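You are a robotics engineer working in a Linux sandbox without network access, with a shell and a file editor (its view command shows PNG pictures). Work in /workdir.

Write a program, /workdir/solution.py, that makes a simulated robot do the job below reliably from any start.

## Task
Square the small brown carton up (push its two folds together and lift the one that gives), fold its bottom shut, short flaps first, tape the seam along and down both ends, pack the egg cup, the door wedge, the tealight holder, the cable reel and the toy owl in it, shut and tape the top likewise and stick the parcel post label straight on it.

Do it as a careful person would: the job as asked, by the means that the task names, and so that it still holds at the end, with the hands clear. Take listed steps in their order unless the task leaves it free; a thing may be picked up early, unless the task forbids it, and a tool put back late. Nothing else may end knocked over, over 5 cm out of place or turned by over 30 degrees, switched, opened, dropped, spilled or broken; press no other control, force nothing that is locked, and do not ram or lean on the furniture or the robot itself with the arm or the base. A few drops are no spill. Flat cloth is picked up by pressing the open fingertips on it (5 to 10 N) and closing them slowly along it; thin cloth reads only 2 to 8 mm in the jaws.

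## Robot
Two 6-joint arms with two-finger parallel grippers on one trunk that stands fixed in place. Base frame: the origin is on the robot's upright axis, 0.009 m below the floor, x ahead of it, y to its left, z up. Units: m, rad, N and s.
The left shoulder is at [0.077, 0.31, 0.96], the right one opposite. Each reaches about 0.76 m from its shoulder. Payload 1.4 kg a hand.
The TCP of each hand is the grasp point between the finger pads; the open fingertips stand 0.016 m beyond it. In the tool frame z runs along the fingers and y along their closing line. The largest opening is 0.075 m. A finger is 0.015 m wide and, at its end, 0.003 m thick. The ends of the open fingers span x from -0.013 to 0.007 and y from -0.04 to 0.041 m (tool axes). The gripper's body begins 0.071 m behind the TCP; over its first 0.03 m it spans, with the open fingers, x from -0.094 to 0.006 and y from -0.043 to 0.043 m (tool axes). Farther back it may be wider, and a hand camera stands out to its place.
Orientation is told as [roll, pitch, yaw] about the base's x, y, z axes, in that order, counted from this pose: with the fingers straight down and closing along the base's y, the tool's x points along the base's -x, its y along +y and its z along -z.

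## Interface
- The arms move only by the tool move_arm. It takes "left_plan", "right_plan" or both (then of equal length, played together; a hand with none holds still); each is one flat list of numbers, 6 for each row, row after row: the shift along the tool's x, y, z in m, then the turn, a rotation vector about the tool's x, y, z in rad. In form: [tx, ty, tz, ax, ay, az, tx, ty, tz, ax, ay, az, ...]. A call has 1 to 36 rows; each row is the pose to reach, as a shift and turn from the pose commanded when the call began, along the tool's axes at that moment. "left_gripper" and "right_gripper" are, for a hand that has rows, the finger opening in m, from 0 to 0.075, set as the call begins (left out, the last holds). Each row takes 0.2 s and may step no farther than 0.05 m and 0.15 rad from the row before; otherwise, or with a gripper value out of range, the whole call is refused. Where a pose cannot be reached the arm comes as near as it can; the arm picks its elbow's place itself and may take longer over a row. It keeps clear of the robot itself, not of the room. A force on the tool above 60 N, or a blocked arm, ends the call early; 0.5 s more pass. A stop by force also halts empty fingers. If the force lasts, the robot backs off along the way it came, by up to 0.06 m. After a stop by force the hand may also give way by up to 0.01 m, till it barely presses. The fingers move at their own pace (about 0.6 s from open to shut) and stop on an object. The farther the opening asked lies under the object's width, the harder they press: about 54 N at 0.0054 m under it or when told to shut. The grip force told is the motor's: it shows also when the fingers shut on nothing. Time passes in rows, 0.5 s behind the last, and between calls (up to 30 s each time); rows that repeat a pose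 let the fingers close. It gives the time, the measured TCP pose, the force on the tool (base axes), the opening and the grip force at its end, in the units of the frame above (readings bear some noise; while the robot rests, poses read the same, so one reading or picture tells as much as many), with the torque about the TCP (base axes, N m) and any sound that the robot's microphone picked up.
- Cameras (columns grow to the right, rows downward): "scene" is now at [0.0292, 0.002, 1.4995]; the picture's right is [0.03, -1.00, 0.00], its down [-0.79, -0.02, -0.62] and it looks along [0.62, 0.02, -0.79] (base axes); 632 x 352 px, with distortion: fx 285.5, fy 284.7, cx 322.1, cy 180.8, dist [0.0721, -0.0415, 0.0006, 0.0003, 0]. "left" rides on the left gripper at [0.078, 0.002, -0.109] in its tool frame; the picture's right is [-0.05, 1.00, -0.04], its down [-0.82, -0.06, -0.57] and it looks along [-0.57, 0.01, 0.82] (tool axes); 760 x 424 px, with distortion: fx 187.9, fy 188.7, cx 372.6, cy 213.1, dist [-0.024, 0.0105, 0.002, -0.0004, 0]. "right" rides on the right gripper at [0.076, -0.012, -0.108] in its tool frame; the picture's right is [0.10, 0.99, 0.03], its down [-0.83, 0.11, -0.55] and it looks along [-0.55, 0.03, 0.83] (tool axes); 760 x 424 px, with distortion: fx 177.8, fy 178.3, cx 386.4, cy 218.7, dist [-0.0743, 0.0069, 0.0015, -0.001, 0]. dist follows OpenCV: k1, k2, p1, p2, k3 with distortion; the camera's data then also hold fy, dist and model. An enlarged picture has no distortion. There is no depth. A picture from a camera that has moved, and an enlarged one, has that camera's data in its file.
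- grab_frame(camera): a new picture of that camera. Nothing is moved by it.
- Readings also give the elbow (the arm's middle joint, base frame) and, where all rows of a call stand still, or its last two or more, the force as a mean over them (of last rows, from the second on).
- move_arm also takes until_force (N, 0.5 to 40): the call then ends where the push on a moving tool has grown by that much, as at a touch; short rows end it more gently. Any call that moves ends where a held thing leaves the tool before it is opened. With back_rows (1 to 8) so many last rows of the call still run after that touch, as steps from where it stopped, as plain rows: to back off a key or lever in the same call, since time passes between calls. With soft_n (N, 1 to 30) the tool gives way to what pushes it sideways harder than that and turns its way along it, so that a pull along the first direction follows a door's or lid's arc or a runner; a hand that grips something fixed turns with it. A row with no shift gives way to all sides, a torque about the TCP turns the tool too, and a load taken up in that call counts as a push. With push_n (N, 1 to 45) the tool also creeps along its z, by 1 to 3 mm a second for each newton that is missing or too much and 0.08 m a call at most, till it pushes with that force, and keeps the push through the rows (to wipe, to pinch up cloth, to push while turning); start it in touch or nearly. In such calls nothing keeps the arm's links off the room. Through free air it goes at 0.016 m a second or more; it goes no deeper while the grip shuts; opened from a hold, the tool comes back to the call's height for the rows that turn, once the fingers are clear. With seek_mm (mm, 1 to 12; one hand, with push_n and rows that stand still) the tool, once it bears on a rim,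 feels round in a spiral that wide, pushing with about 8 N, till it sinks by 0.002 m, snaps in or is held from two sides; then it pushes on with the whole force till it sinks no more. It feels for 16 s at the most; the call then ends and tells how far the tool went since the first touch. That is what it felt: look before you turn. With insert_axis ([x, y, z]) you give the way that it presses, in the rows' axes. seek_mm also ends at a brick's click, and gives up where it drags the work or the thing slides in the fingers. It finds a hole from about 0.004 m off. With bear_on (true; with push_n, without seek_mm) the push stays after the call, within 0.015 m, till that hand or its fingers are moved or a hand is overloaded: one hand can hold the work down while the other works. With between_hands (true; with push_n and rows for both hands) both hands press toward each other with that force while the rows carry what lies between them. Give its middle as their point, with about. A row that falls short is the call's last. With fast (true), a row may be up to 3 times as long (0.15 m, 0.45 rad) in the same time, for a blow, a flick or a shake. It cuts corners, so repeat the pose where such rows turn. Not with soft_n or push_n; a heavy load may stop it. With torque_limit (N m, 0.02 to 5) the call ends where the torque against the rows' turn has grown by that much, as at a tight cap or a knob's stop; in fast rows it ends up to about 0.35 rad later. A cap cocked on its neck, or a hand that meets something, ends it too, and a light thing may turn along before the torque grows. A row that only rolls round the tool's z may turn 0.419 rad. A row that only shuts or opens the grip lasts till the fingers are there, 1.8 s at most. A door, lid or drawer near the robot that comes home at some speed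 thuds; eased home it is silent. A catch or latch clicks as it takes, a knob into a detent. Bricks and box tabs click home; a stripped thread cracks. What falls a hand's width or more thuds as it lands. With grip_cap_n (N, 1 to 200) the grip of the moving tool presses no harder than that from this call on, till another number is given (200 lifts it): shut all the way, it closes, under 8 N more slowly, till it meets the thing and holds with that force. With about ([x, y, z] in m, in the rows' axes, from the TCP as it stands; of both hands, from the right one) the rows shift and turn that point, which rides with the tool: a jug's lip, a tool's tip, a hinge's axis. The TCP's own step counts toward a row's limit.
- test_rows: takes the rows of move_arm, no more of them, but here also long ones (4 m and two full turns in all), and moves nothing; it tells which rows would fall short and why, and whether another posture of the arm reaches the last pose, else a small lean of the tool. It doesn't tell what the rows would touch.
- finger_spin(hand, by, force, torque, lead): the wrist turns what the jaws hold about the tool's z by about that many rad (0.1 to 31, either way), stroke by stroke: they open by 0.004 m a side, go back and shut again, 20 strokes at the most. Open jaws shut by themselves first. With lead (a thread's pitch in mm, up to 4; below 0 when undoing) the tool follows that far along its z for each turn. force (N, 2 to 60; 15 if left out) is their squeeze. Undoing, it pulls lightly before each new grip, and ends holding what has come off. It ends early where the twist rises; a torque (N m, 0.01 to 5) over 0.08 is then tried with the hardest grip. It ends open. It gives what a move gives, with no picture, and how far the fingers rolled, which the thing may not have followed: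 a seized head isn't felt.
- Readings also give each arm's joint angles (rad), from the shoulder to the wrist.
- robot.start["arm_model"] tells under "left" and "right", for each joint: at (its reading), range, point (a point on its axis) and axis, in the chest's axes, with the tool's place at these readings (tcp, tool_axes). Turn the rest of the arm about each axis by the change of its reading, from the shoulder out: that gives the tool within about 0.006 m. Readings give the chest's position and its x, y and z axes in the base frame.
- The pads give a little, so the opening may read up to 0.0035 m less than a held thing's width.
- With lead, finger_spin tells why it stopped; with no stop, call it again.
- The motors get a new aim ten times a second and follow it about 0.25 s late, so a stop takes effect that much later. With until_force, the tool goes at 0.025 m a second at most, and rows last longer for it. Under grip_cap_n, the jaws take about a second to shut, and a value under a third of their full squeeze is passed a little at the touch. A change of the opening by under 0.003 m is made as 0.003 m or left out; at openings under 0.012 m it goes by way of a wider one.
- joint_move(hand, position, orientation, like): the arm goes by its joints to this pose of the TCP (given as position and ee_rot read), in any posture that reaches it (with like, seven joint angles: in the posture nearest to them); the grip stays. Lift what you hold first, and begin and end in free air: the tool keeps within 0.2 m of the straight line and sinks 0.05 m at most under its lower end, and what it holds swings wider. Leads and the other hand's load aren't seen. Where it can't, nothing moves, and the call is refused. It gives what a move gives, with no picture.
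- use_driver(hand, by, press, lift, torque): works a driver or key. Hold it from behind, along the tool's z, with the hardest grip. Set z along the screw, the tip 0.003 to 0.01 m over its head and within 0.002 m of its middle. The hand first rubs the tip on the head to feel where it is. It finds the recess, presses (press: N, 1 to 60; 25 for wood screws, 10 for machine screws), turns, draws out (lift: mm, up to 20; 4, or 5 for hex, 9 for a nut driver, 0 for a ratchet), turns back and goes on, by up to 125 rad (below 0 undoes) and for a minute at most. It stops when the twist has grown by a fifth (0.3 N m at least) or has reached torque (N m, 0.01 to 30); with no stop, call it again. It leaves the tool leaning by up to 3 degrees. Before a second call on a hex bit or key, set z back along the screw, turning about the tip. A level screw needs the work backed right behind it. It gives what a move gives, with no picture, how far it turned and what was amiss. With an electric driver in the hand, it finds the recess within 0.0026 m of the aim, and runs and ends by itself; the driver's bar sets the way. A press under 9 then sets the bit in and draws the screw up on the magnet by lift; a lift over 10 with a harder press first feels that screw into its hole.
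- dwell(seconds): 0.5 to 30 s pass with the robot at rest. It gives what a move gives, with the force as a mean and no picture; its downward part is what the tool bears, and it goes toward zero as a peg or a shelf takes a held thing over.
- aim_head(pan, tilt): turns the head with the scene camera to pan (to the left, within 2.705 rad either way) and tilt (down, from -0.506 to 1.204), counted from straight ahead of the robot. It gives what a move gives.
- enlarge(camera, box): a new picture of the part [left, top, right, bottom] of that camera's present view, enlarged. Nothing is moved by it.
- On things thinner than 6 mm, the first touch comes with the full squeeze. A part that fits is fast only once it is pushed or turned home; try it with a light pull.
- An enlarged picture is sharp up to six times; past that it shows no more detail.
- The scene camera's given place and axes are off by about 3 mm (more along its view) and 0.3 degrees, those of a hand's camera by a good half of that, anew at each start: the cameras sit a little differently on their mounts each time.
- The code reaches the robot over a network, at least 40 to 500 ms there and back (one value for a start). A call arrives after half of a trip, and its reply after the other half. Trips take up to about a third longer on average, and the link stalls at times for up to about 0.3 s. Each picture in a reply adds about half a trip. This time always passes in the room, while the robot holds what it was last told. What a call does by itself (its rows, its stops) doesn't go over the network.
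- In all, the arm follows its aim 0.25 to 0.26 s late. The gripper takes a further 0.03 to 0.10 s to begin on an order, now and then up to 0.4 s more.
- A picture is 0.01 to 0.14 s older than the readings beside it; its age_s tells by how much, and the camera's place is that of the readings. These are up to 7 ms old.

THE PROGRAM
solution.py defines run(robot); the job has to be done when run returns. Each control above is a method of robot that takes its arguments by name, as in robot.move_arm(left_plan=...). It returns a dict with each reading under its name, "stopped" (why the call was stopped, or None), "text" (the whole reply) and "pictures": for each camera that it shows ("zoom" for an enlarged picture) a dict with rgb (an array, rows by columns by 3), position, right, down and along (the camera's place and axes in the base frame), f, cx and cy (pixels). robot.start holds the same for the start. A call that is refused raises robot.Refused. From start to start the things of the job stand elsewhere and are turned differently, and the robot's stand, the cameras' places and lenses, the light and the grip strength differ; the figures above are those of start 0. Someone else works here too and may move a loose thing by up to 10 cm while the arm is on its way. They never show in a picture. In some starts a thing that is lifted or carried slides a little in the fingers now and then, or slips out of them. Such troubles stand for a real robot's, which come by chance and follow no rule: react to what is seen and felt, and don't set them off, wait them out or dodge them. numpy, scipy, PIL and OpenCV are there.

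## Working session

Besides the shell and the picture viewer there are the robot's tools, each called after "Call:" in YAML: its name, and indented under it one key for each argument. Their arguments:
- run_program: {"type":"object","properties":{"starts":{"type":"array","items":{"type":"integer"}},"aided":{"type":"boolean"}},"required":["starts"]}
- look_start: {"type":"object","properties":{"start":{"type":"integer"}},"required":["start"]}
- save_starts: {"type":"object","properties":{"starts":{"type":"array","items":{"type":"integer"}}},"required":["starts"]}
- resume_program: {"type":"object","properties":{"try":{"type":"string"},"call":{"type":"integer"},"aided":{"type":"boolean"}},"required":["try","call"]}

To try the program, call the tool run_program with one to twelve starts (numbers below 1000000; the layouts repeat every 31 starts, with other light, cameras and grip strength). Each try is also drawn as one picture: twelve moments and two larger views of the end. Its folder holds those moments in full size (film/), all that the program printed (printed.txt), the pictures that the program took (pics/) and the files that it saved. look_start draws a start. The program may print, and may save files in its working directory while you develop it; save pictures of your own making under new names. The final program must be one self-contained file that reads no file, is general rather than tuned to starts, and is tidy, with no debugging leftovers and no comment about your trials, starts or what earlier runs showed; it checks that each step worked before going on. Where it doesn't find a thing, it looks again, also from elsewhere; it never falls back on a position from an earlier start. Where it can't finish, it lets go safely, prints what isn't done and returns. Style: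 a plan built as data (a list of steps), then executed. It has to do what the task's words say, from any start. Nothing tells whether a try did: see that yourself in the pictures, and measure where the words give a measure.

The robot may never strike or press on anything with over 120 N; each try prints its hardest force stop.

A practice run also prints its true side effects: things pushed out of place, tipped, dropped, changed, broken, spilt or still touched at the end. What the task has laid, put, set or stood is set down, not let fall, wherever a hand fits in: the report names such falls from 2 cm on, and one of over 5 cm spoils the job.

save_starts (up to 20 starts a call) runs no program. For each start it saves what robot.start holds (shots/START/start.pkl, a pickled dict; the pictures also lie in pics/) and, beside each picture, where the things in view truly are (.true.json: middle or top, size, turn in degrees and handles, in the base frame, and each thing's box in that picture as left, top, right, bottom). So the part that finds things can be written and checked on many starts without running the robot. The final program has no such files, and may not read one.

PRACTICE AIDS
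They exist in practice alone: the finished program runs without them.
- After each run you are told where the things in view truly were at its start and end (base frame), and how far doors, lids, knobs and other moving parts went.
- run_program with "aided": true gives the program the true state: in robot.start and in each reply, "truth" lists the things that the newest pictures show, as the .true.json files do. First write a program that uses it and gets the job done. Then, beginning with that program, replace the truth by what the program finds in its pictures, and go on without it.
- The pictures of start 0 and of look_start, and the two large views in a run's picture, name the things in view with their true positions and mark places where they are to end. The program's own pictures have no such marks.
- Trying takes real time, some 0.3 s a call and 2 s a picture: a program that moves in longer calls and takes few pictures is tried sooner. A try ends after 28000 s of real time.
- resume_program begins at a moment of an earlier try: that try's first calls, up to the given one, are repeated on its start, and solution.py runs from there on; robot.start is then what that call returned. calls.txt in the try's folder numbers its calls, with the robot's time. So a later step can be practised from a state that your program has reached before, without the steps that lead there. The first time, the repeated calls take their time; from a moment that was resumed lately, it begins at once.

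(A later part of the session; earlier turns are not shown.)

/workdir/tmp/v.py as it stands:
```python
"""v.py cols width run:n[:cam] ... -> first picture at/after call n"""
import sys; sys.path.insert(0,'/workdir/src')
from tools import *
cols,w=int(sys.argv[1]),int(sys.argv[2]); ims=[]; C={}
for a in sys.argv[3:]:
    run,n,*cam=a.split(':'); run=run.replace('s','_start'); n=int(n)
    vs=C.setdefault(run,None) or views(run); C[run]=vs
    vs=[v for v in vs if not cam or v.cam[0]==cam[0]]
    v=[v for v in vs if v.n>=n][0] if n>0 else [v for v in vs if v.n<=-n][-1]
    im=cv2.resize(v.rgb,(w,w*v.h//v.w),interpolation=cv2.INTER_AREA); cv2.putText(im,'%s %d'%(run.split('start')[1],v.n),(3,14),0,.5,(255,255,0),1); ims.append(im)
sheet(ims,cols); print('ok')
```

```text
truly, parts that move: small brown carton left bottom flap turns from 90 (shut) to 0 (open) degrees: 0 at the start, -0.6 to 147.3 on the way, 89.7 at the end; small brown carton front bottom flap turns from 90 (shut) to 0 (open) degrees: 0 at the start, -5.1 to 90.3 on the way, 90 at the end; small brown carton left wall turns from 90 (shut) to 0 (open) degrees: 2 at the start, 2 to 135 on the way, 90.5 at the end; small brown carton back bottom flap turns from 90 (shut) to 0 (open) degrees: 0 at the start, -15.7 to 90.4 on the way, 90 at the end; small brown carton back wall turns from 90 (shut) to 0 (open) degrees: 178 at the start, 45 to 178 on the way, 89.5 at the end; small brown carton left top flap turns from 90 (shut) to 0 (open) degrees: 0 at the start, 0 to 137.8 on the way, 90 at the end; small brown carton front top flap turns from 90 (shut) to 0 (open) degrees: 0 at the start, -1.7 to 90.5 on the way, 90.2 at the end; small brown carton back top flap turns from 90 (shut) to 0 (open) degrees: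 0 at the start, -11.8 to 90.5 on the way, 90.3 at the end
pack the egg cup: the egg cup has been moved
pack the door wedge: the move was stopped: stopped in row 6 (left hand): the held thing left the tool; the commanded pose is now the measured one
pack the door wedge: the door wedge has slipped out of the hand
The parcel is packed, taped and labelled.

start 4: the program ran to its end; ended at 2803 s after 828 calls; force stops 0; side effects: none; picture: runs/067_start4/film.png
truly, at the start (base frame, m): small brown carton middle [0.389, -0.209, 0.744], turned -91.0 degrees; egg cup middle [0.499, 0.111, 0.767], turned -57.0 degrees; small brown carton inside top [0.344, -0.208, 0.82], turned -91.0 degrees; door wedge middle [0.559, 0.078, 0.761], turned -157.0 degrees; tealight holder middle [0.44, 0.174, 0.761], turned 1.0 degrees; cable reel middle [0.552, 0.162, 0.759], turned -85.0 degrees; toy owl middle [0.5, 0.25, 0.765], turned -31.0 degrees; parcel post label middle [0.698, -0.034, 0.817], turned -88.0 degrees; small brown carton left wall middle [0.39, -0.174, 0.75], turned to 2.0 degrees (shut 90.0, open 0.0); small brown carton left bottom flap middle [0.305, -0.172, 0.75], turned to 0.0 degrees (shut 90.0, open 0.0); small brown carton front bottom flap middle [0.3, -0.207, 0.744], turned to 0.0 degrees (shut 90.0, open 0.0); small brown carton left top flap middle [0.475, -0.175, 0.75], turned to 0.0 degrees (shut 90.0, open 0.0); small brown carton front top flap middle [0.478, -0.21, 0.744], turned to 0.0 degrees (shut 90.0, open 0.0); small brown carton back wall middle [0.386, -0.358, 0.753], turned to 178.0 degrees (shut 90.0, open 0.0); small brown carton back bottom flap middle [0.297, -0.357, 0.753], turned to 0.0 degrees (shut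 90.0, open 0.0); small brown carton back top flap middle [0.475, -0.36, 0.753], turned to 0.0 degrees (shut 90.0, open 0.0)
truly, at the end (base frame, m): small brown carton middle [0.473, -0.187, 0.794], turned -87.0 degrees; small brown carton inside top [0.397, -0.191, 0.75], turned -87.0 degrees; toy owl middle [0.362, -0.235, 0.768], turned -27.0 degrees; parcel post label middle [0.362, -0.198, 0.847], turned -177.0 degrees; small brown carton right wall middle [0.402, -0.302, 0.794], turned to 90.2 degrees (shut 90.0, open 0.0); small brown carton right top flap middle [0.401, -0.264, 0.841], turned to 90.0 degrees (shut 90.0, open 0.0); small brown carton back wall middle [0.32, -0.194, 0.794], turned to 89.8 degrees (shut 90.0, open 0.0)
truly, parts that move: small brown carton left wall turns from 90 (shut) to 0 (open) degrees: 2 at the start, 2 to 135 on the way, 90.2 at the end; small brown carton left bottom flap turns from 90 (shut) to 0 (open) degrees: 0 at the start, 0 to 155.9 on the way, 89.7 at the end; small brown carton front bottom flap turns from 90 (shut) to 0 (open) degrees: 0 at the start, -3.1 to 90.6 on the way, 90 at the end; small brown carton left top flap turns from 90 (shut) to 0 (open) degrees: 0 at the start, -1.4 to 140.1 on the way, 90 at the end; small brown carton front top flap turns from 90 (shut) to 0 (open) degrees: 0 at the start, -1.3 to 90.4 on the way, 90 at the end; small brown carton back wall turns from 90 (shut) to 0 (open) degrees: 178 at the start, 45 to 178 on the way, 89.8 at the end; small brown carton back bottom flap turns from 90 (shut) to 0 (open) degrees: 0 at the start, -15 to 90.7 on the way, 90 at the end; small brown carton back top flap turns from 90 (shut) to 0 (open) degrees: 0 at the start, -8.9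 to 90.4 on the way, 90.3 at the end
square the carton up: the carton is not square
The parcel is packed, taped and labelled.

start 6: the program ran to its end; ended at 2464 s after 850 calls; force stops 0; side effects: none; picture: runs/067_start6/film.png
truly, at the start (base frame, m): small brown carton middle [0.425, -0.142, 0.747], turned -108.0 degrees; egg cup middle [0.553, 0.073, 0.771], turned -117.0 degrees; small brown carton inside top [0.382, -0.128, 0.823], turned -108.0 degrees; door wedge middle [0.495, 0.215, 0.765], turned -164.0 degrees; tealight holder middle [0.479, 0.135, 0.765], turned 154.0 degrees; cable reel middle [0.552, 0.139, 0.762], turned 97.0 degrees; toy owl middle [0.485, 0.058, 0.77], turned -80.0 degrees; parcel post label middle [0.663, -0.077, 0.82], turned -96.0 degrees; small brown carton left bottom flap middle [0.354, -0.083, 0.753], turned to 0.0 degrees (shut 90.0, open 0.0); small brown carton front bottom flap middle [0.34, -0.115, 0.747], turned to 0.0 degrees (shut 90.0, open 0.0); small brown carton left wall middle [0.435, -0.108, 0.753], turned to 2.0 degrees (shut 90.0, open 0.0); small brown carton back bottom flap middle [0.295, -0.258, 0.756], turned to 0.0 degrees (shut 90.0, open 0.0); small brown carton back wall middle [0.379, -0.285, 0.756], turned to 178.0 degrees (shut 90.0, open 0.0); small brown carton right bottom flap middle [0.288, -0.292, 0.749], turned to -0.0 degrees (shut 90.0, open 0.0); small brown carton left top flap middle [0.516, -0.134, 0.753], turned to 0.0 degrees (shut 90.0, open 0.0); small brown carton front top flap middle [0.509, -0.168, 0.747], turned to 0.0 degrees (shut 90.0, open 0.0)
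truly, at the end (base frame, m): small brown carton middle [0.451, -0.19, 0.797], turned -92.0 degrees; small brown carton inside top [0.375, -0.187, 0.753], turned -92.0 degrees; toy owl middle [0.341, -0.228, 0.773], turned 173.0 degrees; parcel post label middle [0.663, -0.077, 0.82], turned -96.0 degrees; blue tape gun middle [0.363, -0.706, 0.774], turned -122.0 degrees; small brown carton right wall middle [0.371, -0.299, 0.797], turned to 89.6 degrees (shut 90.0, open 0.0); small brown carton right top flap middle [0.372, -0.261, 0.844], turned to 90.0 degrees (shut 90.0, open 0.0); small brown carton back top flap middle [0.336, -0.187, 0.848], turned to 90.3 degrees (shut 90.0, open 0.0); small brown carton back wall middle [0.298, -0.185, 0.797], turned to 90.4 degrees (shut 90.0, open 0.0)
truly, parts that move: small brown carton left bottom flap turns from 90 (shut) to 0 (open) degrees: 0 at the start, -0.5 to 158.5 on the way, 89.7 at the end; small brown carton front bottom flap turns from 90 (shut) to 0 (open) degrees: 0 at the start, -8.8 to 91.1 on the way, 90 at the end; small brown carton left wall turns from 90 (shut) to 0 (open) degrees: 2 at the start, 2 to 135 on the way, 89.6 at the end; small brown carton back bottom flap turns from 90 (shut) to 0 (open) degrees: 0 at the start, -17.3 to 91.2 on the way, 90 at the end; small brown carton back wall turns from 90 (shut) to 0 (open) degrees: 178 at the start, 45 to 178 on the way, 90.4 at the end; small brown carton right bottom flap turns from 90 (shut) to 0 (open) degrees: -0 at the start, -0.4 to 149.3 on the way, 89.7 at the end; small brown carton left top flap turns from 90 (shut) to 0 (open) degrees: 0 at the start, -0.6 to 136.8 on the way, 90 at the end; small brown carton front top flap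 turns from 90 (shut) to 0 (open) degrees: 0 at the start, -1.3 to 90.3 on the way, 90.3 at the end
pack the toy owl: the toy owl has been moved
stick the label on: the label has been moved
stick the label on: the label has been moved
stick the label on: the label has been moved
stick the label on: the label has been moved
stick the label on: the label has been moved
stick the label on: the label has been moved
stick the label on: the label has been moved
stick the label on: the label has been moved
Not done: stick the label on; put the tape gun back.

start 11: the program ran to its end; ended at 2501 s after 810 calls; force stops 0; side effects: none; picture: runs/067_start11/film.png
truly, at the start (base frame, m): egg cup middle [0.414, 0.143, 0.756], turned 169.0 degrees; small brown carton inside top [0.421, -0.063, 0.809], turned -101.0 degrees; door wedge middle [0.536, 0.224, 0.751], turned 139.0 degrees; tealight holder middle [0.433, 0.234, 0.751], turned -77.0 degrees; cable reel middle [0.49, 0.175, 0.748], turned 95.0 degrees; toy owl middle [0.382, 0.203, 0.753], turned 17.0 degrees; parcel post label middle [0.712, 0.034, 0.806], turned -88.0 degrees; order tray middle [0.463, 0.199, 0.738], turned 124.0 degrees; small brown carton back bottom flap middle [0.348, -0.201, 0.741], turned to 0.0 degrees (shut 90.0, open 0.0); small brown carton front bottom flap middle [0.378, -0.054, 0.732], turned to 0.0 degrees (shut 90.0, open 0.0); small brown carton left bottom flap middle [0.388, -0.02, 0.739], turned to 0.0 degrees (shut 90.0, open 0.0); small brown carton back wall middle [0.435, -0.218, 0.741], turned to 178.0 degrees (shut 90.0, open 0.0); small brown carton left wall middle [0.472, -0.037, 0.739], turned to 2.0 degrees (shut 90.0, open 0.0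); small brown carton back top flap middle [0.522, -0.236, 0.741], turned to 0.0 degrees (shut 90.0, open 0.0); small brown carton front top flap middle [0.552, -0.089, 0.732], turned to 0.0 degrees (shut 90.0, open 0.0); small brown carton left top flap middle [0.555, -0.054, 0.739], turned to 0.0 degrees (shut 90.0, open 0.0)
truly, at the end (base frame, m): small brown carton middle [0.512, -0.2, 0.783], turned -91.0 degrees; small brown carton inside top [0.436, -0.199, 0.738], turned -91.0 degrees; toy owl middle [0.4, -0.244, 0.756], turned 12.0 degrees; parcel post label middle [0.406, -0.193, 0.835], turned -1.0 degrees; small brown carton right wall middle [0.434, -0.31, 0.783], turned to 90.7 degrees (shut 90.0, open 0.0); small brown carton right top flap middle [0.435, -0.272, 0.83], turned to 90.0 degrees (shut 90.0, open 0.0)
truly, parts that move: small brown carton back bottom flap turns from 90 (shut) to 0 (open) degrees: 0 at the start, -17.4 to 90.6 on the way, 90 at the end; small brown carton front bottom flap turns from 90 (shut) to 0 (open) degrees: 0 at the start, -6 to 90.4 on the way, 90 at the end; small brown carton left bottom flap turns from 90 (shut) to 0 (open) degrees: 0 at the start, 0 to 163.1 on the way, 89.7 at the end; small brown carton back wall turns from 90 (shut) to 0 (open) degrees: 178 at the start, 45 to 178 on the way, 89.3 at the end; small brown carton left wall turns from 90 (shut) to 0 (open) degrees: 2 at the start, 2 to 135 on the way, 90.7 at the end; small brown carton back top flap turns from 90 (shut) to 0 (open) degrees: 0 at the start, -13.4 to 90.4 on the way, 90.3 at the end; small brown carton front top flap turns from 90 (shut) to 0 (open) degrees: 0 at the start, -0.1 to 90.3 on the way, 90.2 at the end;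 small brown carton left top flap turns from 90 (shut) to 0 (open) degrees: 0 at the start, -2.2 to 140.7 on the way, 90 at the end
turn the carton over: the right arm finds no free way
The parcel is packed, taped and labelled.

start 12: the program ran to its end; ended at 2597 s after 931 calls; force stops 0; side effects: none; picture: runs/067_start12/film.png
truly, at the start (base frame, m): small brown carton middle [0.482, -0.196, 0.734], turned -92.0 degrees; egg cup middle [0.453, 0.039, 0.757], turned 60.0 degrees; small brown carton inside top [0.437, -0.195, 0.811], turned -92.0 degrees; door wedge middle [0.616, 0.042, 0.752], turned -98.0 degrees; tealight holder middle [0.532, 0.125, 0.752], turned 60.0 degrees; cable reel middle [0.513, 0.06, 0.749], turned 42.0 degrees; toy owl middle [0.471, 0.114, 0.756], turned -12.0 degrees; parcel post label middle [0.728, -0.091, 0.808], turned -84.0 degrees; small brown carton back bottom flap middle [0.386, -0.342, 0.744], turned to 0.0 degrees (shut 90.0, open 0.0); small brown carton front bottom flap middle [0.393, -0.193, 0.734], turned to 0.0 degrees (shut 90.0, open 0.0); small brown carton left bottom flap middle [0.398, -0.158, 0.741], turned to 0.0 degrees (shut 90.0, open 0.0); small brown carton back wall middle [0.475, -0.346, 0.744], turned to 178.0 degrees (shut 90.0, open 0.0); small brown carton left wall middle [0.483, -0.161, 0.741], turned to 2.0 degrees (shut 90.0, open 0.0); small brown carton back top flap middle [0.564, -0.35, 0.744], turned to 0.0 degrees (shut 90.0, open 0.0); small brown carton front top flap middle [0.57, -0.2, 0.734], turned to 0.0 degrees (shut 90.0, open 0.0); small brown carton left top flap middle [0.568, -0.165, 0.741], turned to 0.0 degrees (shut 90.0, open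 0.0)
truly, at the end (base frame, m): small brown carton middle [0.504, -0.181, 0.785], turned -90.0 degrees; small brown carton inside top [0.427, -0.18, 0.741], turned -90.0 degrees; toy owl middle [0.398, -0.227, 0.759], turned -54.0 degrees; parcel post label middle [0.403, -0.174, 0.838], turned 0.0 degrees; small brown carton right wall middle [0.426, -0.294, 0.785], turned to 88.2 degrees (shut 90.0, open 0.0); small brown carton right top flap middle [0.426, -0.256, 0.832], turned to 90.0 degrees (shut 90.0, open 0.0)
truly, parts that move: small brown carton back bottom flap turns from 90 (shut) to 0 (open) degrees: 0 at the start, -17.3 to 90.5 on the way, 90 at the end; small brown carton front bottom flap turns from 90 (shut) to 0 (open) degrees: 0 at the start, -3.1 to 90.6 on the way, 90 at the end; small brown carton left bottom flap turns from 90 (shut) to 0 (open) degrees: 0 at the start, -0.5 to 158.4 on the way, 89.7 at the end; small brown carton back wall turns from 90 (shut) to 0 (open) degrees: 178 at the start, 45 to 178 on the way, 91.8 at the end; small brown carton left wall turns from 90 (shut) to 0 (open) degrees: 2 at the start, 2 to 135 on the way, 88.2 at the end; small brown carton back top flap turns from 90 (shut) to 0 (open) degrees: 0 at the start, -7.4 to 90.4 on the way, 90.3 at the end; small brown carton front top flap turns from 90 (shut) to 0 (open) degrees: 0 at the start, -2.1 to 90.3 on the way, 90.2 at the end; small brown carton left top flap turns from 90 (shut) to 0 (open) degrees: 0 at the start, -0.7 to 147 on the way, 90 at the end
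pack the door wedge: the move was stopped: stopped in row 4 (left hand): the held thing left the tool; the commanded pose is now the measured one
pack the door wedge: the door wedge has been moved
pack the door wedge: the door wedge has been moved
pack the door wedge: the left arm cannot reach there
pack the door wedge: the door wedge has been moved
tape the top seam from one end: the roller has slipped off the edge
The parcel is packed, taped and labelled.

start 14: the program ran to its end; ended at 2633 s after 930 calls; force stops 0; side effects: none; picture: runs/067_start14/film.png
truly, at the start (base frame, m): small brown carton middle [0.467, -0.302, 0.741], turned -70.0 degrees; egg cup middle [0.52, -0.054, 0.763], turned 133.0 degrees; small brown carton inside top [0.425, -0.317, 0.818], turned -70.0 degrees; door wedge middle [0.648, 0.027, 0.759], turned -66.0 degrees; tealight holder middle [0.596, -0.036, 0.76], turned 25.0 degrees; cable reel middle [0.563, 0.032, 0.757], turned 98.0 degrees; toy owl middle [0.499, 0.046, 0.763], turned 29.0 degrees; parcel post label middle [0.716, -0.222, 0.815], turned -65.0 degrees; small brown carton left bottom flap middle [0.375, -0.298, 0.748], turned to 0.0 degrees (shut 90.0, open 0.0); small brown carton front bottom flap middle [0.384, -0.333, 0.741], turned to 0.0 degrees (shut 90.0, open 0.0); small brown carton left wall middle [0.454, -0.269, 0.748], turned to 2.0 degrees (shut 90.0, open 0.0); small brown carton back bottom flap middle [0.436, -0.473, 0.75], turned to 0.0 degrees (shut 90.0, open 0.0); small brown carton back wall middle [0.519, -0.442, 0.75], turned to 178.0 degrees (shut 90.0, open 0.0); small brown carton left top flap middle [0.534, -0.239, 0.748], turned to 0.0 degrees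 (shut 90.0, open 0.0); small brown carton front top flap middle [0.55, -0.271, 0.741], turned to 0.0 degrees (shut 90.0, open 0.0); small brown carton back top flap middle [0.602, -0.411, 0.75], turned to 0.0 degrees (shut 90.0, open 0.0)
truly, at the end (base frame, m): small brown carton middle [0.483, -0.236, 0.792], turned -88.0 degrees; small brown carton inside top [0.406, -0.238, 0.747], turned -88.0 degrees; toy owl middle [0.374, -0.281, 0.766], turned 1.0 degrees; parcel post label middle [0.366, -0.237, 0.845], turned 6.0 degrees; small brown carton right top flap middle [0.409, -0.312, 0.839], turned to 90.0 degrees (shut 90.0, open 0.0); small brown carton right wall middle [0.41, -0.35, 0.792], turned to 89.7 degrees (shut 90.0, open 0.0); small brown carton back wall middle [0.329, -0.242, 0.792], turned to 90.3 degrees (shut 90.0, open 0.0); small brown carton back top flap middle [0.367, -0.24, 0.842], turned to 90.3 degrees (shut 90.0, open 0.0)
truly, parts that move: small brown carton left bottom flap turns from 90 (shut) to 0 (open) degrees: 0 at the start, -0.3 to 145.7 on the way, 89.7 at the end; small brown carton front bottom flap turns from 90 (shut) to 0 (open) degrees: 0 at the start, -6.3 to 91.1 on the way, 90 at the end; small brown carton left wall turns from 90 (shut) to 0 (open) degrees: 2 at the start, 2 to 135 on the way, 89.7 at the end; small brown carton back bottom flap turns from 90 (shut) to 0 (open) degrees: 0 at the start, -21.5 to 91.1 on the way, 90 at the end; small brown carton back wall turns from 90 (shut) to 0 (open) degrees: 178 at the start, 45 to 178 on the way, 90.3 at the end; small brown carton left top flap turns from 90 (shut) to 0 (open) degrees: 0 at the start, 0 to 138.7 on the way, 90 at the end; small brown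 carton front top flap turns from 90 (shut) to 0 (open) degrees: 0 at the start, -2.4 to 90.4 on the way, 90.2 at the end; small brown carton back top flap turns from 90 (shut) to 0 (open) degrees: 0 at the start, -1.5 to 90.5 on the way, 90.3 at the end
turn the carton over: the carton has not turned over
turn the carton over: the move was stopped: stopped in row 3 (right hand): the held thing left the tool; the commanded pose is now the measured one
pack the tealight holder: the hand has caught on the carton
tape the top seam from one end: the tape has not stuck to the end
The parcel is packed, taped and labelled.

start 25: the program ran to its end; ended at 1197 s after 364 calls; force stops 0; side effects: none; picture: runs/067_start25/film.png
truly, at the start (base frame, m): small brown carton middle [0.502, -0.166, 0.738], turned -102.0 degrees; egg cup middle [0.568, 0.148, 0.762], turned -91.0 degrees; small brown carton inside top [0.459, -0.156, 0.815], turned -102.0 degrees; door wedge middle [0.62, 0.126, 0.758], turned -123.0 degrees; tealight holder middle [0.48, 0.115, 0.757], turned -164.0 degrees; cable reel middle [0.538, 0.093, 0.753], turned -146.0 degrees; toy owl middle [0.479, 0.214, 0.759], turned 14.0 degrees; parcel post label middle [0.753, -0.085, 0.812], turned -91.0 degrees; small brown carton front bottom flap middle [0.416, -0.147, 0.738], turned to 0.0 degrees (shut 90.0, open 0.0); small brown carton left bottom flap middle [0.427, -0.114, 0.745], turned to 0.0 degrees (shut 90.0, open 0.0); small brown carton back bottom flap middle [0.385, -0.294, 0.747], turned to 0.0 degrees (shut 90.0, open 0.0); order tray middle [0.55, 0.131, 0.744], turned 72.0 degrees; small brown carton left wall middle [0.51, -0.131, 0.745], turned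 to 2.0 degrees (shut 90.0, open 0.0); small brown carton back wall middle [0.472, -0.312, 0.747], turned to 178.0 degrees (shut 90.0, open 0.0); small brown carton left top flap middle [0.593, -0.149, 0.745], turned to 0.0 degrees (shut 90.0, open 0.0); small brown carton front top flap middle [0.589, -0.184, 0.738], turned to 0.0 degrees (shut 90.0, open 0.0)
truly, at the end (base frame, m): egg cup middle [0.568, 0.148, 0.762], turned -91.0 degrees; door wedge middle [0.62, 0.126, 0.758], turned -123.0 degrees; tealight holder middle [0.48, 0.115, 0.757], turned -164.0 degrees; cable reel middle [0.538, 0.093, 0.753], turned -146.0 degrees; toy owl middle [0.479, 0.214, 0.759], turned 14.0 degrees; parcel post label middle [0.753, -0.085, 0.812], turned -91.0 degrees
truly, parts that move: small brown carton front bottom flap turns from 90 (shut) to 0 (open) degrees: 0 at the start, -6.4 to 32.2 on the way, 22.1 at the end; small brown carton left bottom flap turns from 90 (shut) to 0 (open) degrees: 0 at the start, -0.1 to 152.9 on the way, 92.4 at the end; small brown carton back bottom flap turns from 90 (shut) to 0 (open) degrees: 0 at the start, -16.5 to 56 on the way, 27.1 at the end; small brown carton left wall turns from 90 (shut) to 0 (open) degrees: 2 at the start, 2 to 135 on the way, 92.4 at the end; small brown carton back wall turns from 90 (shut) to 0 (open) degrees: 178 at the start, 45 to 178 on the way, 87.6 at the end; small brown carton left top flap turns from 90 (shut) to 0 (open) degrees: 0 at the start, 0 to 1 on the way, 0.8 at the end; small brown carton front top flap turns from 90 (shut) to 0 (open) degrees: 0 at the start, -0.7 to 4.4 on the way, 1.6 at the end; small brown carton back top flap turns from 90 (shut) to 0 (open) degrees: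 0 at the start, 0 to 7.9 on the way, 7.9 at the end
fold the short bottom flaps: a flap does not give
fold the long bottom flaps: the long flaps have sprung back
fold the long bottom flaps: the carton is not to be seen
solution.py:826: RuntimeWarning: invalid value encountered in cast
  corners = (16 * ((view.project(box.corners()) + 0.5) / shrink - 0.5)).astype(np.int32)
fold the long bottom flaps: the carton is not to be seen
fold the long bottom flaps: the carton is not to be seen
fold the long bottom flaps: the carton is not to be seen
fold the long bottom flaps: the carton is not to be seen
fold the long bottom flaps: the carton is not to be seen
fold the long bottom flaps: the carton is not to be seen
Not done: fold the long bottom flaps; tape the bottom seam from one end; turn the carton end for end; tape the bottom seam from the other end; turn the carton over; pack the egg cup; pack the door wedge; pack the tealight holder; pack the cable reel; pack the toy owl; fold the short top flaps; fold the long top flaps; tape the top seam from one end; turn the carton end for end; tape the top seam from the other end; stick the label on; put the tape gun back.
```

```bash
cd /workdir && cat src/label.py && sed -n '/^def paper/,/^def see_leaflet/p' src/find.py && ./lg 067_start6 150 | sed -n '/stick the label on attempt 0/,/attempt 2/p' | grep -v '^carton\|^ true\|^steer'
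```

```text
from pack import *  # LOCAL

# ---------------------------------------------------------------- the label

LABEL_BITE = 0.014


def label_grip(label, side, slant, pitch, slope=0):
    """The hand on the label's end, which it bends up by pitch, while the label rises by slope from its other end."""
    point = label.at(LABEL_LENGTH / 2, 0, 0) - (LABEL_LENGTH - LABEL_BITE) * leaning(label.R[:, 0], (90 - slope) * DEG)
    R = label.R @ rot(LEFT, pitch * DEG) @ rot(UP, slant * DEG)
    return fingertips(point, R[:, 0], side * R[:, 1])


def label_place(lid, end, flap):
    return lid * Pose([0, 0.033 * flap, 0], rot(UP, end * DEG))


def plan_label(bench, label, turns):
    """The hand, grip, place and turn of the carton that suit both taking the label and laying it."""
    rig, lid, plans = bench.rig, bench.carton.lid(), []
    for hand, side, slant in itertools.product(HANDS, (1, -1), (0, -20, 20, -40, 40)):
        def taking(pitch):
            pose = label_grip(label, side, slant, pitch)
            return [pose.moved(-0.035 * label.R[:, 0]), pose, label_grip(label, side, slant, pitch, 50).moved(0.04 * UP)]

        def laying(pitch, end, flap, turn):
            place = label_place(lid.turned(UP, turn * DEG), end, flap)
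            pose = label_grip(place, side, slant, pitch, 5)
            return [label_grip(place, side, slant, pitch, pitch + 15).moved(0.03 * UP), pose, pose.back(0.04)]

        take, first = choose(rig, hand, {(pitch,): pitch / 100 for pitch in (4, 12, 20, 28, 36)}, taking, 0.036,
                             [rig.obstacles['feeder']] * 3, ('feeder', 'arm'))
        options = {(pitch, end, flap, turn): pitch / 100 + (flap > 0) / 10 + (turn != 0) * 5
                   for pitch, end, flap, turn in itertools.product((22, 32, 42), (0, 180), (-1, 1), turns)
                   if rig.arm[hand].side * heading(bearing(lid.R[:, 0]) + (turn + end) * DEG)[1] > -0.2}
        lay, second = choose(rig, hand, options, laying, 0.015, None, ('carton', 'arm'))
        plans.append((first + second + abs(slant) / 150, hand, (side, slant), take[0], lay))
    log('label plan', min(plans))  # DEV
    return min(plans)[1:]


def peel_label(bench, hand, *grip):
    rig, label = bench.rig, bench.label
    pose = label_grip(label, *grip)
    rig.travel(hand, pose.moved(-0.035 * label.R[:, 0]), 0.036)
    seen = bench.see_label() or label
    require(norm(seen.p - label.p) < 0.015, 'the label has been moved')
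    rig.true_up(hand)
    rig.move({hand: pose}, step=0.01, rest=1)
    rig.grip(hand, 0, 6, grip_cap_n=30)
    rig.move({hand: [label_grip(label, *grip, slope) for slope in (15, 30, 50)]}, step=0.006)
    rig.move({hand: rig.aim[hand].moved(0.04 * UP)}, step=0.006, rest=1)
    bench.load[hand] = 'label'
    rig.held[hand] = np.c_[rig.aim[hand].local([label.at(u, v, 0.097 - u) for u in (0.045, 0.015) for v in (-0.02, 0.02)]), [0.025] * 4]


def dabs(aims):
    """Presses on one spot after another; wiping would drag the carton along."""
    return [row for aim in aims for row in (eased(aim, 0.012), eased(aim), aim, aim, aim, eased(aim), eased(aim, 0.012))]


def lay_label(bench, hand, grip, pitch, end, flap):
    """Lays the label on, free end first; the other hand presses it down and pins it while the fingers draw out."""
    rig, presser, place = bench.rig, OTHER[hand], label_place(bench.carton.lid(), end, flap)
    rig.travel(hand, label_grip(place, *grip, pitch, pitch + 15).moved(0.03 * UP))
    if bench.see_label():
        bench.load[hand] = rig.held[hand] = None
        raise Failed('the label has stayed on its feeder')
    bench.confirm_carton()
    rig.true_up(hand)
    rig.held[hand] = None
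    rig.move({hand: [label_grip(place, *grip, pitch, slope) for slope in np.linspace(pitch + 15, 4, 5)]}, step=0.006, rest=1)
    spots = [Touch(place.at(u, 0, 0), -8 * UP) for u in np.linspace(0.05, -0.05, 8)]
    aims = steer(rig, {presser: spots[:5]}, [bench.carton.panels()] * 5)[presser]
    bring(rig, {presser: eased(aims[0], 0.025)})
    rig.move({presser: dabs(aims)[:-2] + [Aim(aims[-1], -20 * UP)]}, step=0.008, rest=1)
    rig.grip(hand, 0.012)
    bench.load[hand] = None
    rig.move({hand: rig.aim[hand].back(0.05)}, step=0.004, rest=1)
    rig.park(hand)
    rest = [Aim(aims[-1].moved(spot.point - spots[4].point), spot.force) for spot in spots[4:]]
    rig.move({presser: dabs(rest)[4:] + [eased(rest[-1], 0.04)]}, step=0.008)
    rig.park()


def label_on_lid(bench):
    lid = bench.find_carton().lid()
    label = see_label(bench.view_of(lid.p, 0.25), bench.level, lid.p[2], lid.R[:, 0])
    return lid.inv() * label if label and norm(label.p - lid.p) < 0.09 else None


def stick_label(bench):
    if not (bench.attempt and 'label' not in bench.load.values() and label_on_lid(bench)):
        if 'label' not in bench.load.values():
            turn = plan_label(bench, bench.find_label(), range(-90, 90, 15))[-1][-1]
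            set_carton(bench, bench.spot, bearing(bench.carton.pose.R[:, 0]) + turn * DEG, 0.03)
            bench.rig.park()
            bench.find_carton()
            hand, grip, pitch, lay = plan_label(bench, bench.find_label(), [0])
            bench.label_plan = hand, grip, *lay[:3]
            peel_label(bench, hand, *grip, pitch)
        lay_label(bench, *bench.label_plan)
    label = label_on_lid(bench)
    log('label on lid', label)  # DEV
    require(label and abs(bearing(label.R[:, 0])) < 10 * DEG, 'the label does not lie straight on the carton')
def paper(view, level, height, least, most):
    """White patches with their print filled in and thin spurs taken off."""
    mask = bridged(white(view, level), 4 * millimetre(view, level))
    cv2.drawContours(mask, outlines(mask), -1, 1, -1)
    return patches(view, opened(mask, 12 * millimetre(view, level)), height, least, most)


def see_label(view, level, height, ahead=AHEAD):
    """The label lying level at about this height, with its x more or less this way."""
    fits = []
    for patch in paper(view, level, height, 0.005, 0.012):
        def pose(x):
            return level_pose(*patch.pose.p + x[:3], bearing(patch.pose.R[:, 0] * np.sign(patch.pose.R[:, 0] @ ahead)) + x[3])

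        x, misfit = fit_hulls(view, [patch], lambda x: [pose(x).at(LABEL_HULL)], vec(.02, .02, .002, .3))
        fits.append((misfit, pose(x)))
    misfit, label = min(fits, key=lambda fit: fit[0], default=(1, None))
    log('label', label, '%.4f' % misfit)  # DEV
    return label if misfit < 0.005 else None


def see_leaflet(view, level):
===== stick the label on attempt 0 call 770 t 2313.0 cpu 82
label [0.746 -0.233 0.822 174.7] 0.0001
label plan ((0.6000000000000001), 'right', (1, 0), 28, (32, 180, -1, 0))
label [0.666 -0.075 0.822 173.3] 0.0002
label plan ((0.688204396466709), 'left', (-1, -20), 28, (22, 0, -1, 0))
label [0.746 -0.233 0.822 174.5] 0.0001
XXXXX the label has been moved call 775
>> [3.4 -2.6 -1.5] [-0.2 -0.2 2.9] [0.451, -0.19, 0.797] -92.0 90
===== stick the label on attempt 1 call 779 t 2332.4 cpu 83
label None 1.0000
label [0.746 -0.233 0.822 174.5] 0.0001
label plan ((0.8606988763762576), 'right', (1, 0), 28, (32, 180, -1, 0))
label [0.666 -0.075 0.822 173.1] 0.0001
label plan ((0.9102044208460301), 'left', (-1, -20), 28, (22, 0, -1, 0))
label [0.746 -0.233 0.823 174.7] 0.0001
XXXXX the label has been moved call 786
>> [2.1 -1.6 -0.5] [-0.2 -0.2 3 ] [0.451, -0.19, 0.797] -92.0 90
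===== stick the label on attempt 2 call 790 t 2352.6 cpu 84
```

```bash
cd /workdir; python3 tmp/v.py 3 480 067s6:771:s 067s6:4:s 067s10:4:s 067s16:4:s 067s3:4:s 067s0:4:s && echo ok
```

```text
ok
ok
```

View /workdir/tmp/a.png

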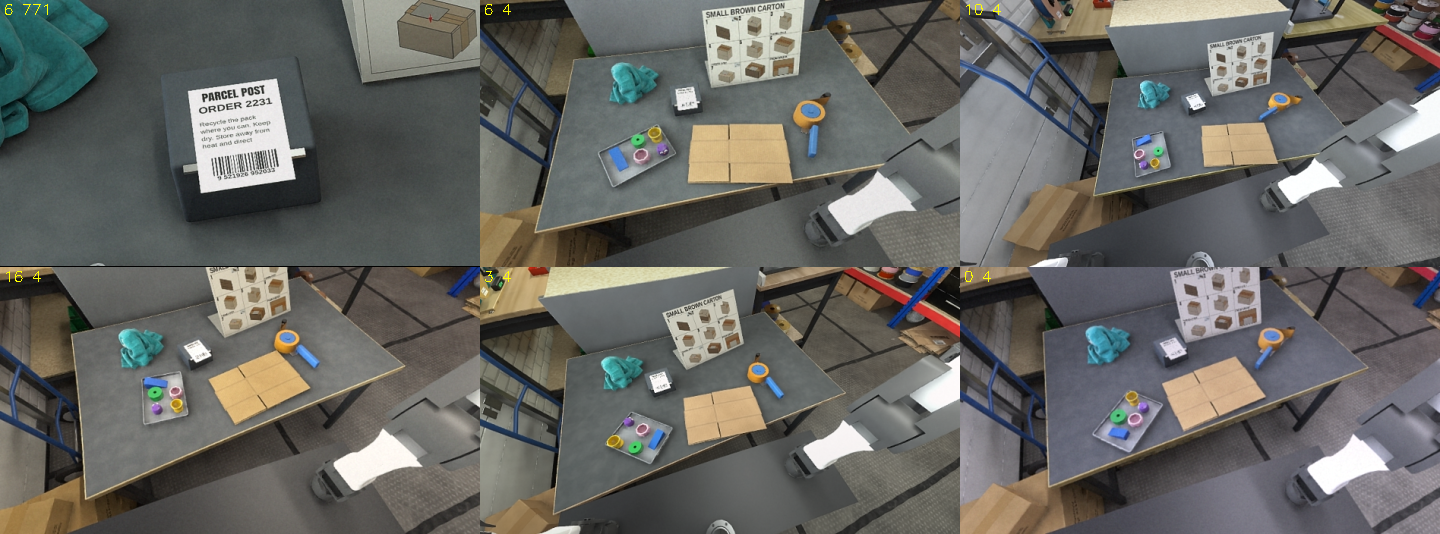

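```bash
cd /workdir && for s in 10 16; do ./lg 067_start$s 110 | sed -n '/stick the label on attempt 0/,$p' | grep '^label\|^XXX' | cut -c1-60 | uniq | head -22 | tr '\n' ';'; echo; done; cat runs/067_start16/printed.txt | tail -3; ./lg 067_start16 150 | sed -n '/square the carton up attempt 0/,/stand the carton bottom/p' | grep -v '^ true\|^steer\|^choose' | cut -c1-130 | head -48
```

```text
label [0.664 -0.197 0.811 -172.8] 0.0005;label plan ((1.7228280748984517), 'right', (1, 0), 36, (42, ;label [0.664 -0.197 0.811 -172.8] 0.0005;label plan ((1.7166558244265822), 'right', (1, 0), 36, (42, ;label [0.663 -0.197 0.812 -172.5] 0.0002;label [0.664 -0.197 0.811 -172.8] 0.0005;XXXXX the label has stayed on its feeder call 718;label None 1.0000;label [0.664 -0.197 0.811 -172.8] 0.0005;label plan ((1.9443171335882041), 'right', (1, 0), 36, (42, ;label [0.664 -0.197 0.811 -172.8] 0.0005;label plan ((1.8928792864249118), 'right', (1, 0), 36, (42, ;label [0.663 -0.197 0.812 -172.5] 0.0002;label [0.664 -0.197 0.812 -172.8] 0.0004;XXXXX the label has stayed on its feeder call 735;label None 1.0000;label [0.664 -0.197 0.812 -172.8] 0.0004;label plan ((2.3042745261036934), 'right', (1, 0), 36, (42, ;label [0.664 -0.197 0.812 -172.8] 0.0004;label plan ((1.9940470554663965), 'right', (1, 0), 36, (42, ;label [0.663 -0.197 0.812 -172.6] 0.0002;label [0.664 -0.197 0.812 -172.8] 0.0004;
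label [0.723 -0.084 0.815 -165.0] 0.0006;label plan ((1.0934749347600294), 'right', (1, 0), 36, (42, ;label [0.723 -0.084 0.815 -165.1] 0.0005;label plan ((1.1117566681823614), 'right', (1, 0), 36, (42, ;label [0.721 -0.084 0.816 -164.5] 0.0004;label [0.833 -0.248 0.815 -165.9] 0.0004;XXXXX the label has stayed on its feeder call 953;label [0.490 0.009 0.867 -167.2] 0.0013;label [0.833 -0.248 0.815 -165.7] 0.0003;label plan ((1.5557079815214854), 'right', (1, 0), 4, (32, 1;label None 1.0000;XXXXX the label is not to be seen call 969;label [0.492 0.009 0.865 -167.1] 0.0013;label None 1.0000;XXXXX the label is not to be seen call 982;label [0.489 0.008 0.869 -166.8] 0.0013;label None 1.0000;XXXXX the label is not to be seen call 995;label [0.489 0.008 0.869 -166.6] 0.0013;label None 1.0000;XXXXX the label is not to be seen call 1010;label [0.490 0.008 0.868 -167.3] 0.0013;
stick the label on: the label is not to be seen
stick the label on: the label is not to be seen
stick the label on: the label is not to be seen
===== square the carton up attempt 0 call 76 t 136.2 cpu 11
carton [0.521 -0.300 0.746] yaw -79.4 corner 2.0 [0 0 0 0 0 0 0 0] share 0.94 cover 1.00 off [0 0 0]
>> [([4, -20, 11]), ([9, 24, 2])] [-0.9 -0.1 -0.9] [-2.3 0.3 0.3] [0.498, -0.191, 0.746] -86.0 0
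carton [0.503 -0.263 0.746] yaw -86.6 corner 2.0 [0 0 0 0 0 0 0 0] share 0.94 cover 0.99 off [48 31 0]
carton [0.503 -0.263 0.746] yaw -86.6 corner 2.0 [0 0 0 0 0 0 0 0] share 0.91 cover 1.00 off [0 0 0]
>> [([17, 4, 4]), ([10, 10, 4])] [-1.5 -6.7 -1.7] [-1.9 2.8 -0.7] [0.471, -0.208, 0.746] -91.0 0
carton [0.470 -0.282 0.746] yaw -90.7 corner 2.0 [0 0 0 0 0 0 0 0] share 0.92 cover 0.98 off [16 12 0]
carton [0.471 -0.282 0.746] yaw -90.8 corner 2.0 [0 0 0 0 0 0 0 0] share 0.89 cover 0.98 off [0 0 0]
>> [([-2, 10, -2]), ([-3, 16, 3])] [0.5 -8.1 -9.2] [-0.5 4 -1.8] [0.471, -0.19, 0.746] -92.0 0
>> [([-2, 8, -2]), ([-4, 20, 0])] [0.4 -15.4 -9.2] [-0.4 13.2 1.6] [0.47, -0.19, 0.746] -92.0 0
>> [([-2, 9, -2]), ([-5, 12, -3])] [0.3 -10 -9.3] [1 7.6 0.6] [0.47, -0.19, 0.751] -93.0 3
>> [([-2, 7, -1]), ([-4, 66, 51])] [0.2 -16.8 -9.4] [-0.9 10.1 -8.2] [0.47, -0.19, 0.746] -93.0 0
XXXXX a fingertip has slipped off its fold call 102
>> [0.2 -16.8 -9.4] [-0.9 10.1 -8.2] [0.47, -0.19, 0.746] -93.0 0
carton [0.479 -0.232 0.818] yaw -97.7 corner 109.4 [0 -2 0 -1 0 0 0 0] share 0.31 cover 0.55 off [8 -27 0]
carton [0.410 -0.159 0.818] yaw -162.6 corner 80.4 [0 0 0 0 0 0 0 0] share 0.06 cover 0.80 off [-61 46 0]
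carton [0.486 -0.188 0.746] yaw -94.3 corner 2.0 [0 0 0 0 0 0 0 0] share 0.21 cover 0.89 off [15 17 -72]
carton [0.46 -0.175 0.775] yaw -97.5 corner 22.4 [2 6 5 6 3 -1 8 5] share 0.81 cover 0.98 off [-12 30 -43]
carton [0.416 -0.160 0.805] yaw -97.6 corner 39.9 [1 0 1 0 0 0 5 0] share 0.55 cover 0.88 off [-55 45 -14]
===== square the carton up attempt 1 call 107 t 236.5 cpu 13
carton [0.462 -0.175 0.775] yaw -97.5 corner 22.2 [1 12 10 11 7 -3 10 5] share 0.69 cover 0.96 off [3 0 0]
>> [([-2, -2, -1]), ([0, 6, -2])] [0.1 -0.9 -1.6] [0.7 0.7 0.3] [0.474, -0.105, 0.746] -98.0 0
>> [([-2, -1, -6]), ([-8, -14, -27])] [0.2 0.8 1.7] [0 0.5 -0.8] [0.474, -0.105, 0.746] -98.0 0
>> [([-2, -1, -6]), ([-6, -9, -17])] [0.2 0.8 1.7] [-0.2 0.2 -0.7] [0.474, -0.105, 0.746] -98.0 0
>> held [0.1 0.8 1.7] [-0.2 0.2 -0.7] [0.474, -0.105, 0.746] -98.0 0
carton [0.493 -0.122 0.818] yaw -96.5 corner 84.6 [-4 0 0 1 0 0 0 0] share 0.24 cover 0.55 off [24 -18 0]
carton [0.404 -0.156 0.818] yaw -158.4 corner 84.4 [-1 0 0 0 0 -2 0 0] share 0.05 cover 0.77 off [-65 -52 0]
carton [0.463 -0.173 0.775] yaw -97.9 corner 21.7 [1 13 11 19 7 -3 10 4] share 0.68 cover 0.95 off [-6 -70 -43]
carton [0.459 -0.172 0.775] yaw -97.9 corner 22.5 [2 7 5 7 3 -1 8 5] share 0.81 cover 0.98 off [-10 -69 -43]
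carton [0.447 -0.162 0.805] yaw -98.0 corner 39.4 [2 1 1 18 1 -2 26 0] share 0.57 cover 0.96 off [-22 -58 -14]
XXXXX the carton is not square call 126
>> [-0.2 0.2 1.9] [-0.8 0.2 -2 ] [0.474, -0.105, 0.746] -98.0 0
carton [0.463 -0.173 0.775] yaw -97.9 corner 22.4 [1 7 11 19 6 -3 10 5] share 0.68 cover 0.95 off [3 -1 0]
===== square the carton up attempt 2 call 128 t 492.6 cpu 15
carton [0.463 -0.173 0.775] yaw -97.8 corner 22.8 [1 7 12 27 8 -4 11 5] share 0.72 cover 0.94 off [0 0 0]
>> [([1, 0, -2]), ([1, 7, -3])] [-0.4 -1.7 -2.8] [0.4 0.1 1 ] [0.474, -0.105, 0.746] -98.0 0
>> [([0, 0, -6]), ([-9, -15, -28])] [0.3 0.1 0.6] [0 0.5 -0.6] [0.474, -0.105, 0.746] -98.0 0
>> [([0, 0, -6]), ([-7, -10, -18])] [0.3 0.1 0.6] [-0.2 0.2 -0.7] [0.474, -0.105, 0.746] -98.0 0
>> held [0.3 0.1 0.6] [-0.2 0.3 -0.7] [0.474, -0.105, 0.746] -98.0 0
carton [0.491 -0.119 0.818] yaw -95.3 corner 85.0 [-3 0 0 1 0 0 0 0] share 0.19 cover 0.55 off [19 -17 0]
carton [0.417 -0.159 0.818] yaw -163.0 corner 86.8 [-2 0 0 0 0 2 0 0] share 0.05 cover 0.78 off [-56 -57 0]
carton [0.463 -0.173 0.775] yaw -97.8 corner 22.5 [1 14 12 27 8 -4 11 6] share 0.72 cover 0.93 off [-9 -71 -43]
carton [0.459 -0.172 0.775] yaw -97.9 corner 22.7 [2 7 5 8 3 -1 8 5] share 0.79 cover 0.98 off [-13 -70 -43]
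carton [0.447 -0.162 0.805] yaw -98.0 corner 39.4 [2 0 1 18 1 -1 27 0] share 0.58 cover 0.96 off [-25 -60 -14]
XXXXX the carton is not square call 147
>> [-0.2 -0.3 -2.5] [-0.7 0.1 -3.4] [0.474, -0.105, 0.746] -98.0 0
carton [0.463 -0.173 0.775] yaw -97.9 corner 22.0 [1 13 11 16 7 -3 10 6] share 0.67 cover 0.95 off [3 -1 0]
===== square the carton up attempt 3 call 149 t 749.4 cpu 17
```

```bash
cd /workdir && sed -n '5,141p' src/square.py | grep -v '# DEV'
```

```text
FORK = 0.05


def left_fold(bench):
    carton = bench.carton
    return level_pose(*carton.wall(FAR).p[:2], bench.level, bearing(carton.pose.R[:, 0])) * Pose(-Carton.LENGTH / 2 * AHEAD)


def right_fold(angle):
    return Carton.LENGTH * AHEAD + Carton.WIDTH * leaning(AHEAD, (90 + angle) * DEG)


def lying(fold, angle):
    return Carton(flat_carton(*fold.at(right_fold(angle) / 2), bearing(fold.R[:, 0])).pose, angle * DEG).resting(fold.p[2])


def anvil(slant, tilt):
    """The left fingertips, on the table against the left fold."""
    way = heading(slant * DEG)
    return fingertips(vec(-0.003 - 0.007 * abs(way[1]), 0, 0.002), leaning(way, tilt * DEG), np.cross(way, UP))


def lifter(slant, tilt, angle=2):
    """The right fingertips against the right fold."""
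    way = -heading(-slant * DEG)
    return fingertips(right_fold(angle) + (0.003 + 0.005 * abs(way[1]) + angle * 3e-5) * AHEAD, leaning(way, (tilt + angle / 10) * DEG), np.cross(UP, way))


def fork(slant, angle):
    """The open right fingers astride the raised fold."""
    inward, half = leaning(-AHEAD, (90 - angle / 2) * DEG), angle / 2 * DEG
    point = right_fold(angle) + Carton.BOARD * UP + (FORK / 2 * math.cos(half) - Carton.BOARD) / math.sin(half) * inward
    return fingertips(point, inward + math.tan(slant * DEG) * LEFT, -LEFT)


def squaring_place(bench):
    """Where the left fold should lie for both hands to have room and the carton to be stood up afterwards."""
    now, boxes = left_fold(bench), [box for name in ('feeder', 'tray', 'leaflet') for box in bench.rig.obstacles[name]]
    sheet = [(u, v, 0.01) for u in np.linspace(0, 0.37, 9) for v in np.linspace(-0.127, 0.127, 6)]
    folds = [now] + [level_pose(x, y, bench.level, yaw * DEG) for x in np.arange(0.35, 0.55, 0.015)
                     for y in np.arange(-0.26, 0.07, 0.015) for yaw in (-104, -97, -90, -83, -76)]

    def unfit(fold):
        inset = bench.table.local(fold.at([(0, 0, 0), right_fold(0)]))
        room = min(box.distance(fold.at(sheet)).min() for box in boxes)
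        return (8 * shortfall(room, 0.02) + 3 * shortfall(inset[:, 0].min(), 0.1) + 4 * shortfall(inset[1, 1] - 0.25, 0.17)
                + 3 * shortfall(fold.at(0.11, 0, 0)[0] - 0.36, 0.08) + abs(bearing(fold.R[:, 0]) - ACROSS)
                + norm(fold.p - now.p) + 0.25 * (fold is not now))

    costs = vec(*map(unfit, folds))
    for hand, pose, slants in zip(HANDS, (anvil, lifter), ((0, 18), (10, 35))):
        costs += rate(bench.rig, hand, {(fold, slant): slant / 100 for fold in folds for slant in slants},
                      lambda fold, slant: [fold * pose(slant, 36).moved(x * AHEAD) for x in (-0.015, 0.015)],
                      0, None, ('carton', 'arm', 'table', 'tape gun')).reshape(-1, 2).min(1)
    return folds[costs.argmin()]


def touch_folds(bench, fold, poses):
    """Sets the fingertips down beside the folds; at the flat carton, they then slide in along the table."""
    rig, inward = bench.rig, {'left': 0.012 * AHEAD, 'right': -0.012 * AHEAD}
    beside, against = ({h: fold * poses[h].moved(way * inward[h]) for h in HANDS} for way in (-1, 1))
    bring(rig, {h: beside[h].moved(0.04 * UP) for h in HANDS}, {'left': 0.0, 'right': 0.01})
    bench.confirm_carton()
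    sliding = {h: [beside[h], Aim(beside[h], -2.2 * UP), Aim(against[h], -2.2 * UP)] for h in HANDS}
    rig.move(sliding if bench.carton.corner < 10 * DEG else beside, step=0.008, rest=1)
    return beside


def slide(bench, goal, dip):
    """Slides the flat carton over the table between the fingertips, which are aimed this far under the table's top."""
    rig, fold, poses = bench.rig, left_fold(bench), {}
    for hand, pose in zip(HANDS, (anvil, lifter)):
        options = {(slant, tilt): abs(slant) / 100 + abs(tilt - 30) / 100 for slant in range(-30, 91, 10) for tilt in range(10, 46, 5)}
        poses[hand] = pose(*choose(rig, hand, options, lambda *o: [end * pose(*o).moved(x * AHEAD) for end in (fold, goal) for x in (-0.012, 0.012)],
                                   0.01, None, ('carton', 'arm', 'table'))[0])
    beside, carried = touch_folds(bench, fold, poses), goal * fold.inv()
    bench.expect(lying(goal, 2))
    holds = {h: (fold * poses[h]).moved((rig.pose(h).p[2] - rig.aim[h].p[2] - dip) * UP) for h in HANDS}
    rig.move({h: [Aim(holds[h], force * fold.R[:, 0])] * 3 + [Aim(carried * holds[h], force * goal.R[:, 0])]
              for h, force in zip(HANDS, (5, -5))}, step=0.008, turn=0.04, rest=2)
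    rig.move({h: [carried * beside[h], carried * beside[h].moved(0.05 * UP)] for h in HANDS}, step=0.012)
    rig.park()
    bench.find_carton()


def square_up(bench):
    """Pushes the folds together, lifts the right one, and holds the walls bent past square so that they stay square."""
    rig, goal, ignore = bench.rig, bench.squaring_place, ('carton', 'arm', 'table')
    for slack, dip in ((0.012, 0.001), (0.025, 0.003), (0.035, 0.005)):
        fold = left_fold(bench)
        if bench.carton.corner < 10 * DEG and (norm(fold.p - goal.p) > slack or fold.angle_to(goal) > 7 * slack):
            slide(bench, goal, dip)
    fold, corner = left_fold(bench), bench.carton.corner / DEG
    along = fold.R[:, 0]
    left, _ = choose(rig, 'left', {(slant, tilt): slant / 100 + abs(tilt - 40) / 40 for slant in range(0, 41, 5) for tilt in (30, 35, 40, 45, 50)},
                     lambda *o: [fold * anvil(*o).moved(-0.012 * AHEAD), fold * anvil(*o)], 0, [lying(fold, 92).panels(), ()], ignore)
    right, _ = choose(rig, 'right', {(slant, 35): abs(slant) / 100 for slant in range(-30, 61, 10)},
                      lambda *o: [fold * lifter(*o).moved(0.012 * AHEAD)] + [fold * lifter(*o, angle) for angle in (45, 85)], 0.01, None, ignore)
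    (slant,), _ = choose(rig, 'right', {(slant,): slant / 50 for slant in range(0, 31, 5)},
                         lambda slant: [fold * fork(slant, angle) for angle in (90, 135)], FORK, None, ignore)
    stop = fold * anvil(*left)

    def play(lefts, rights, leeway=0.03):
        rig.move({'left': lefts, 'right': rights}, step=0.01, rest=2)
        require(max(norm(rig.pose(h).p - rig.aim[h].p) for h in HANDS) < leeway, 'a fingertip has slipped off its fold')

    def push(*stages):
        """Gives how much farther apart the hands stay than they are aimed."""
        play([Aim(stop, 0.8 * force * along - (9 if angle < 60 else 4) * UP) for angle, force in stages],
             [Aim(fold * lifter(*right, angle), -force * along) for angle, force in stages])
        return np.diff([(rig.pose(h).p - rig.aim[h].p) @ along for h in HANDS])[0]

    def bearing_down(*stages):
        return [Aim(fold * fork(slant, angle), -across * along - down * UP) for angle, across, down in stages]

    touch_folds(bench, fold, {'left': anvil(*left), 'right': lifter(*right, corner)})
    bench.expect(lying(fold, 92), bench.carton, lying(fold, 25), lying(fold, 55))
    if corner < 10:
        play(Aim(stop, 6 * along - 9 * UP), Aim(fold * lifter(*right), -7 * along - 3 * UP))
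        pressed = push((6, 10), (10, 13), (12, 17 + 2 * bench.attempt))
        if push((20, 15), (30, 10)) > pressed + 0.008:
            push((28, 19 + 2 * bench.attempt))
        push((40, 6), (50, 4), (60, 3))
    push(*[(angle, 2.5) for angle in np.linspace(corner if corner >= 10 else 60, 86, 5)])
    rig.grip('right', FORK, 2)
    play([rig.aim['left']] * 2 + [stop.back(0.09), stop.back(0.09).moved(-0.08 * along)],
         bearing_down((90, 2.5, 1), (99, 2, 10), (108, 0, 10), (116, 0, 8)), 0.05)
    play(rig.aim['left'], bearing_down((123, 0, 7), (130, 0, 6), (137, 0, 6)), 0.04)
    rig.wait(210)
    rig.move({'right': bearing_down((125, 0, 4), (112, 0, 2), (100, 0, 0)) + [fold * fork(slant, 95).back(0.06)]}, step=0.01)
    rig.park()
    require(abs(bench.find_carton().corner / DEG - 94) < 8 + 2 * bench.attempt, 'the carton is not square')
```

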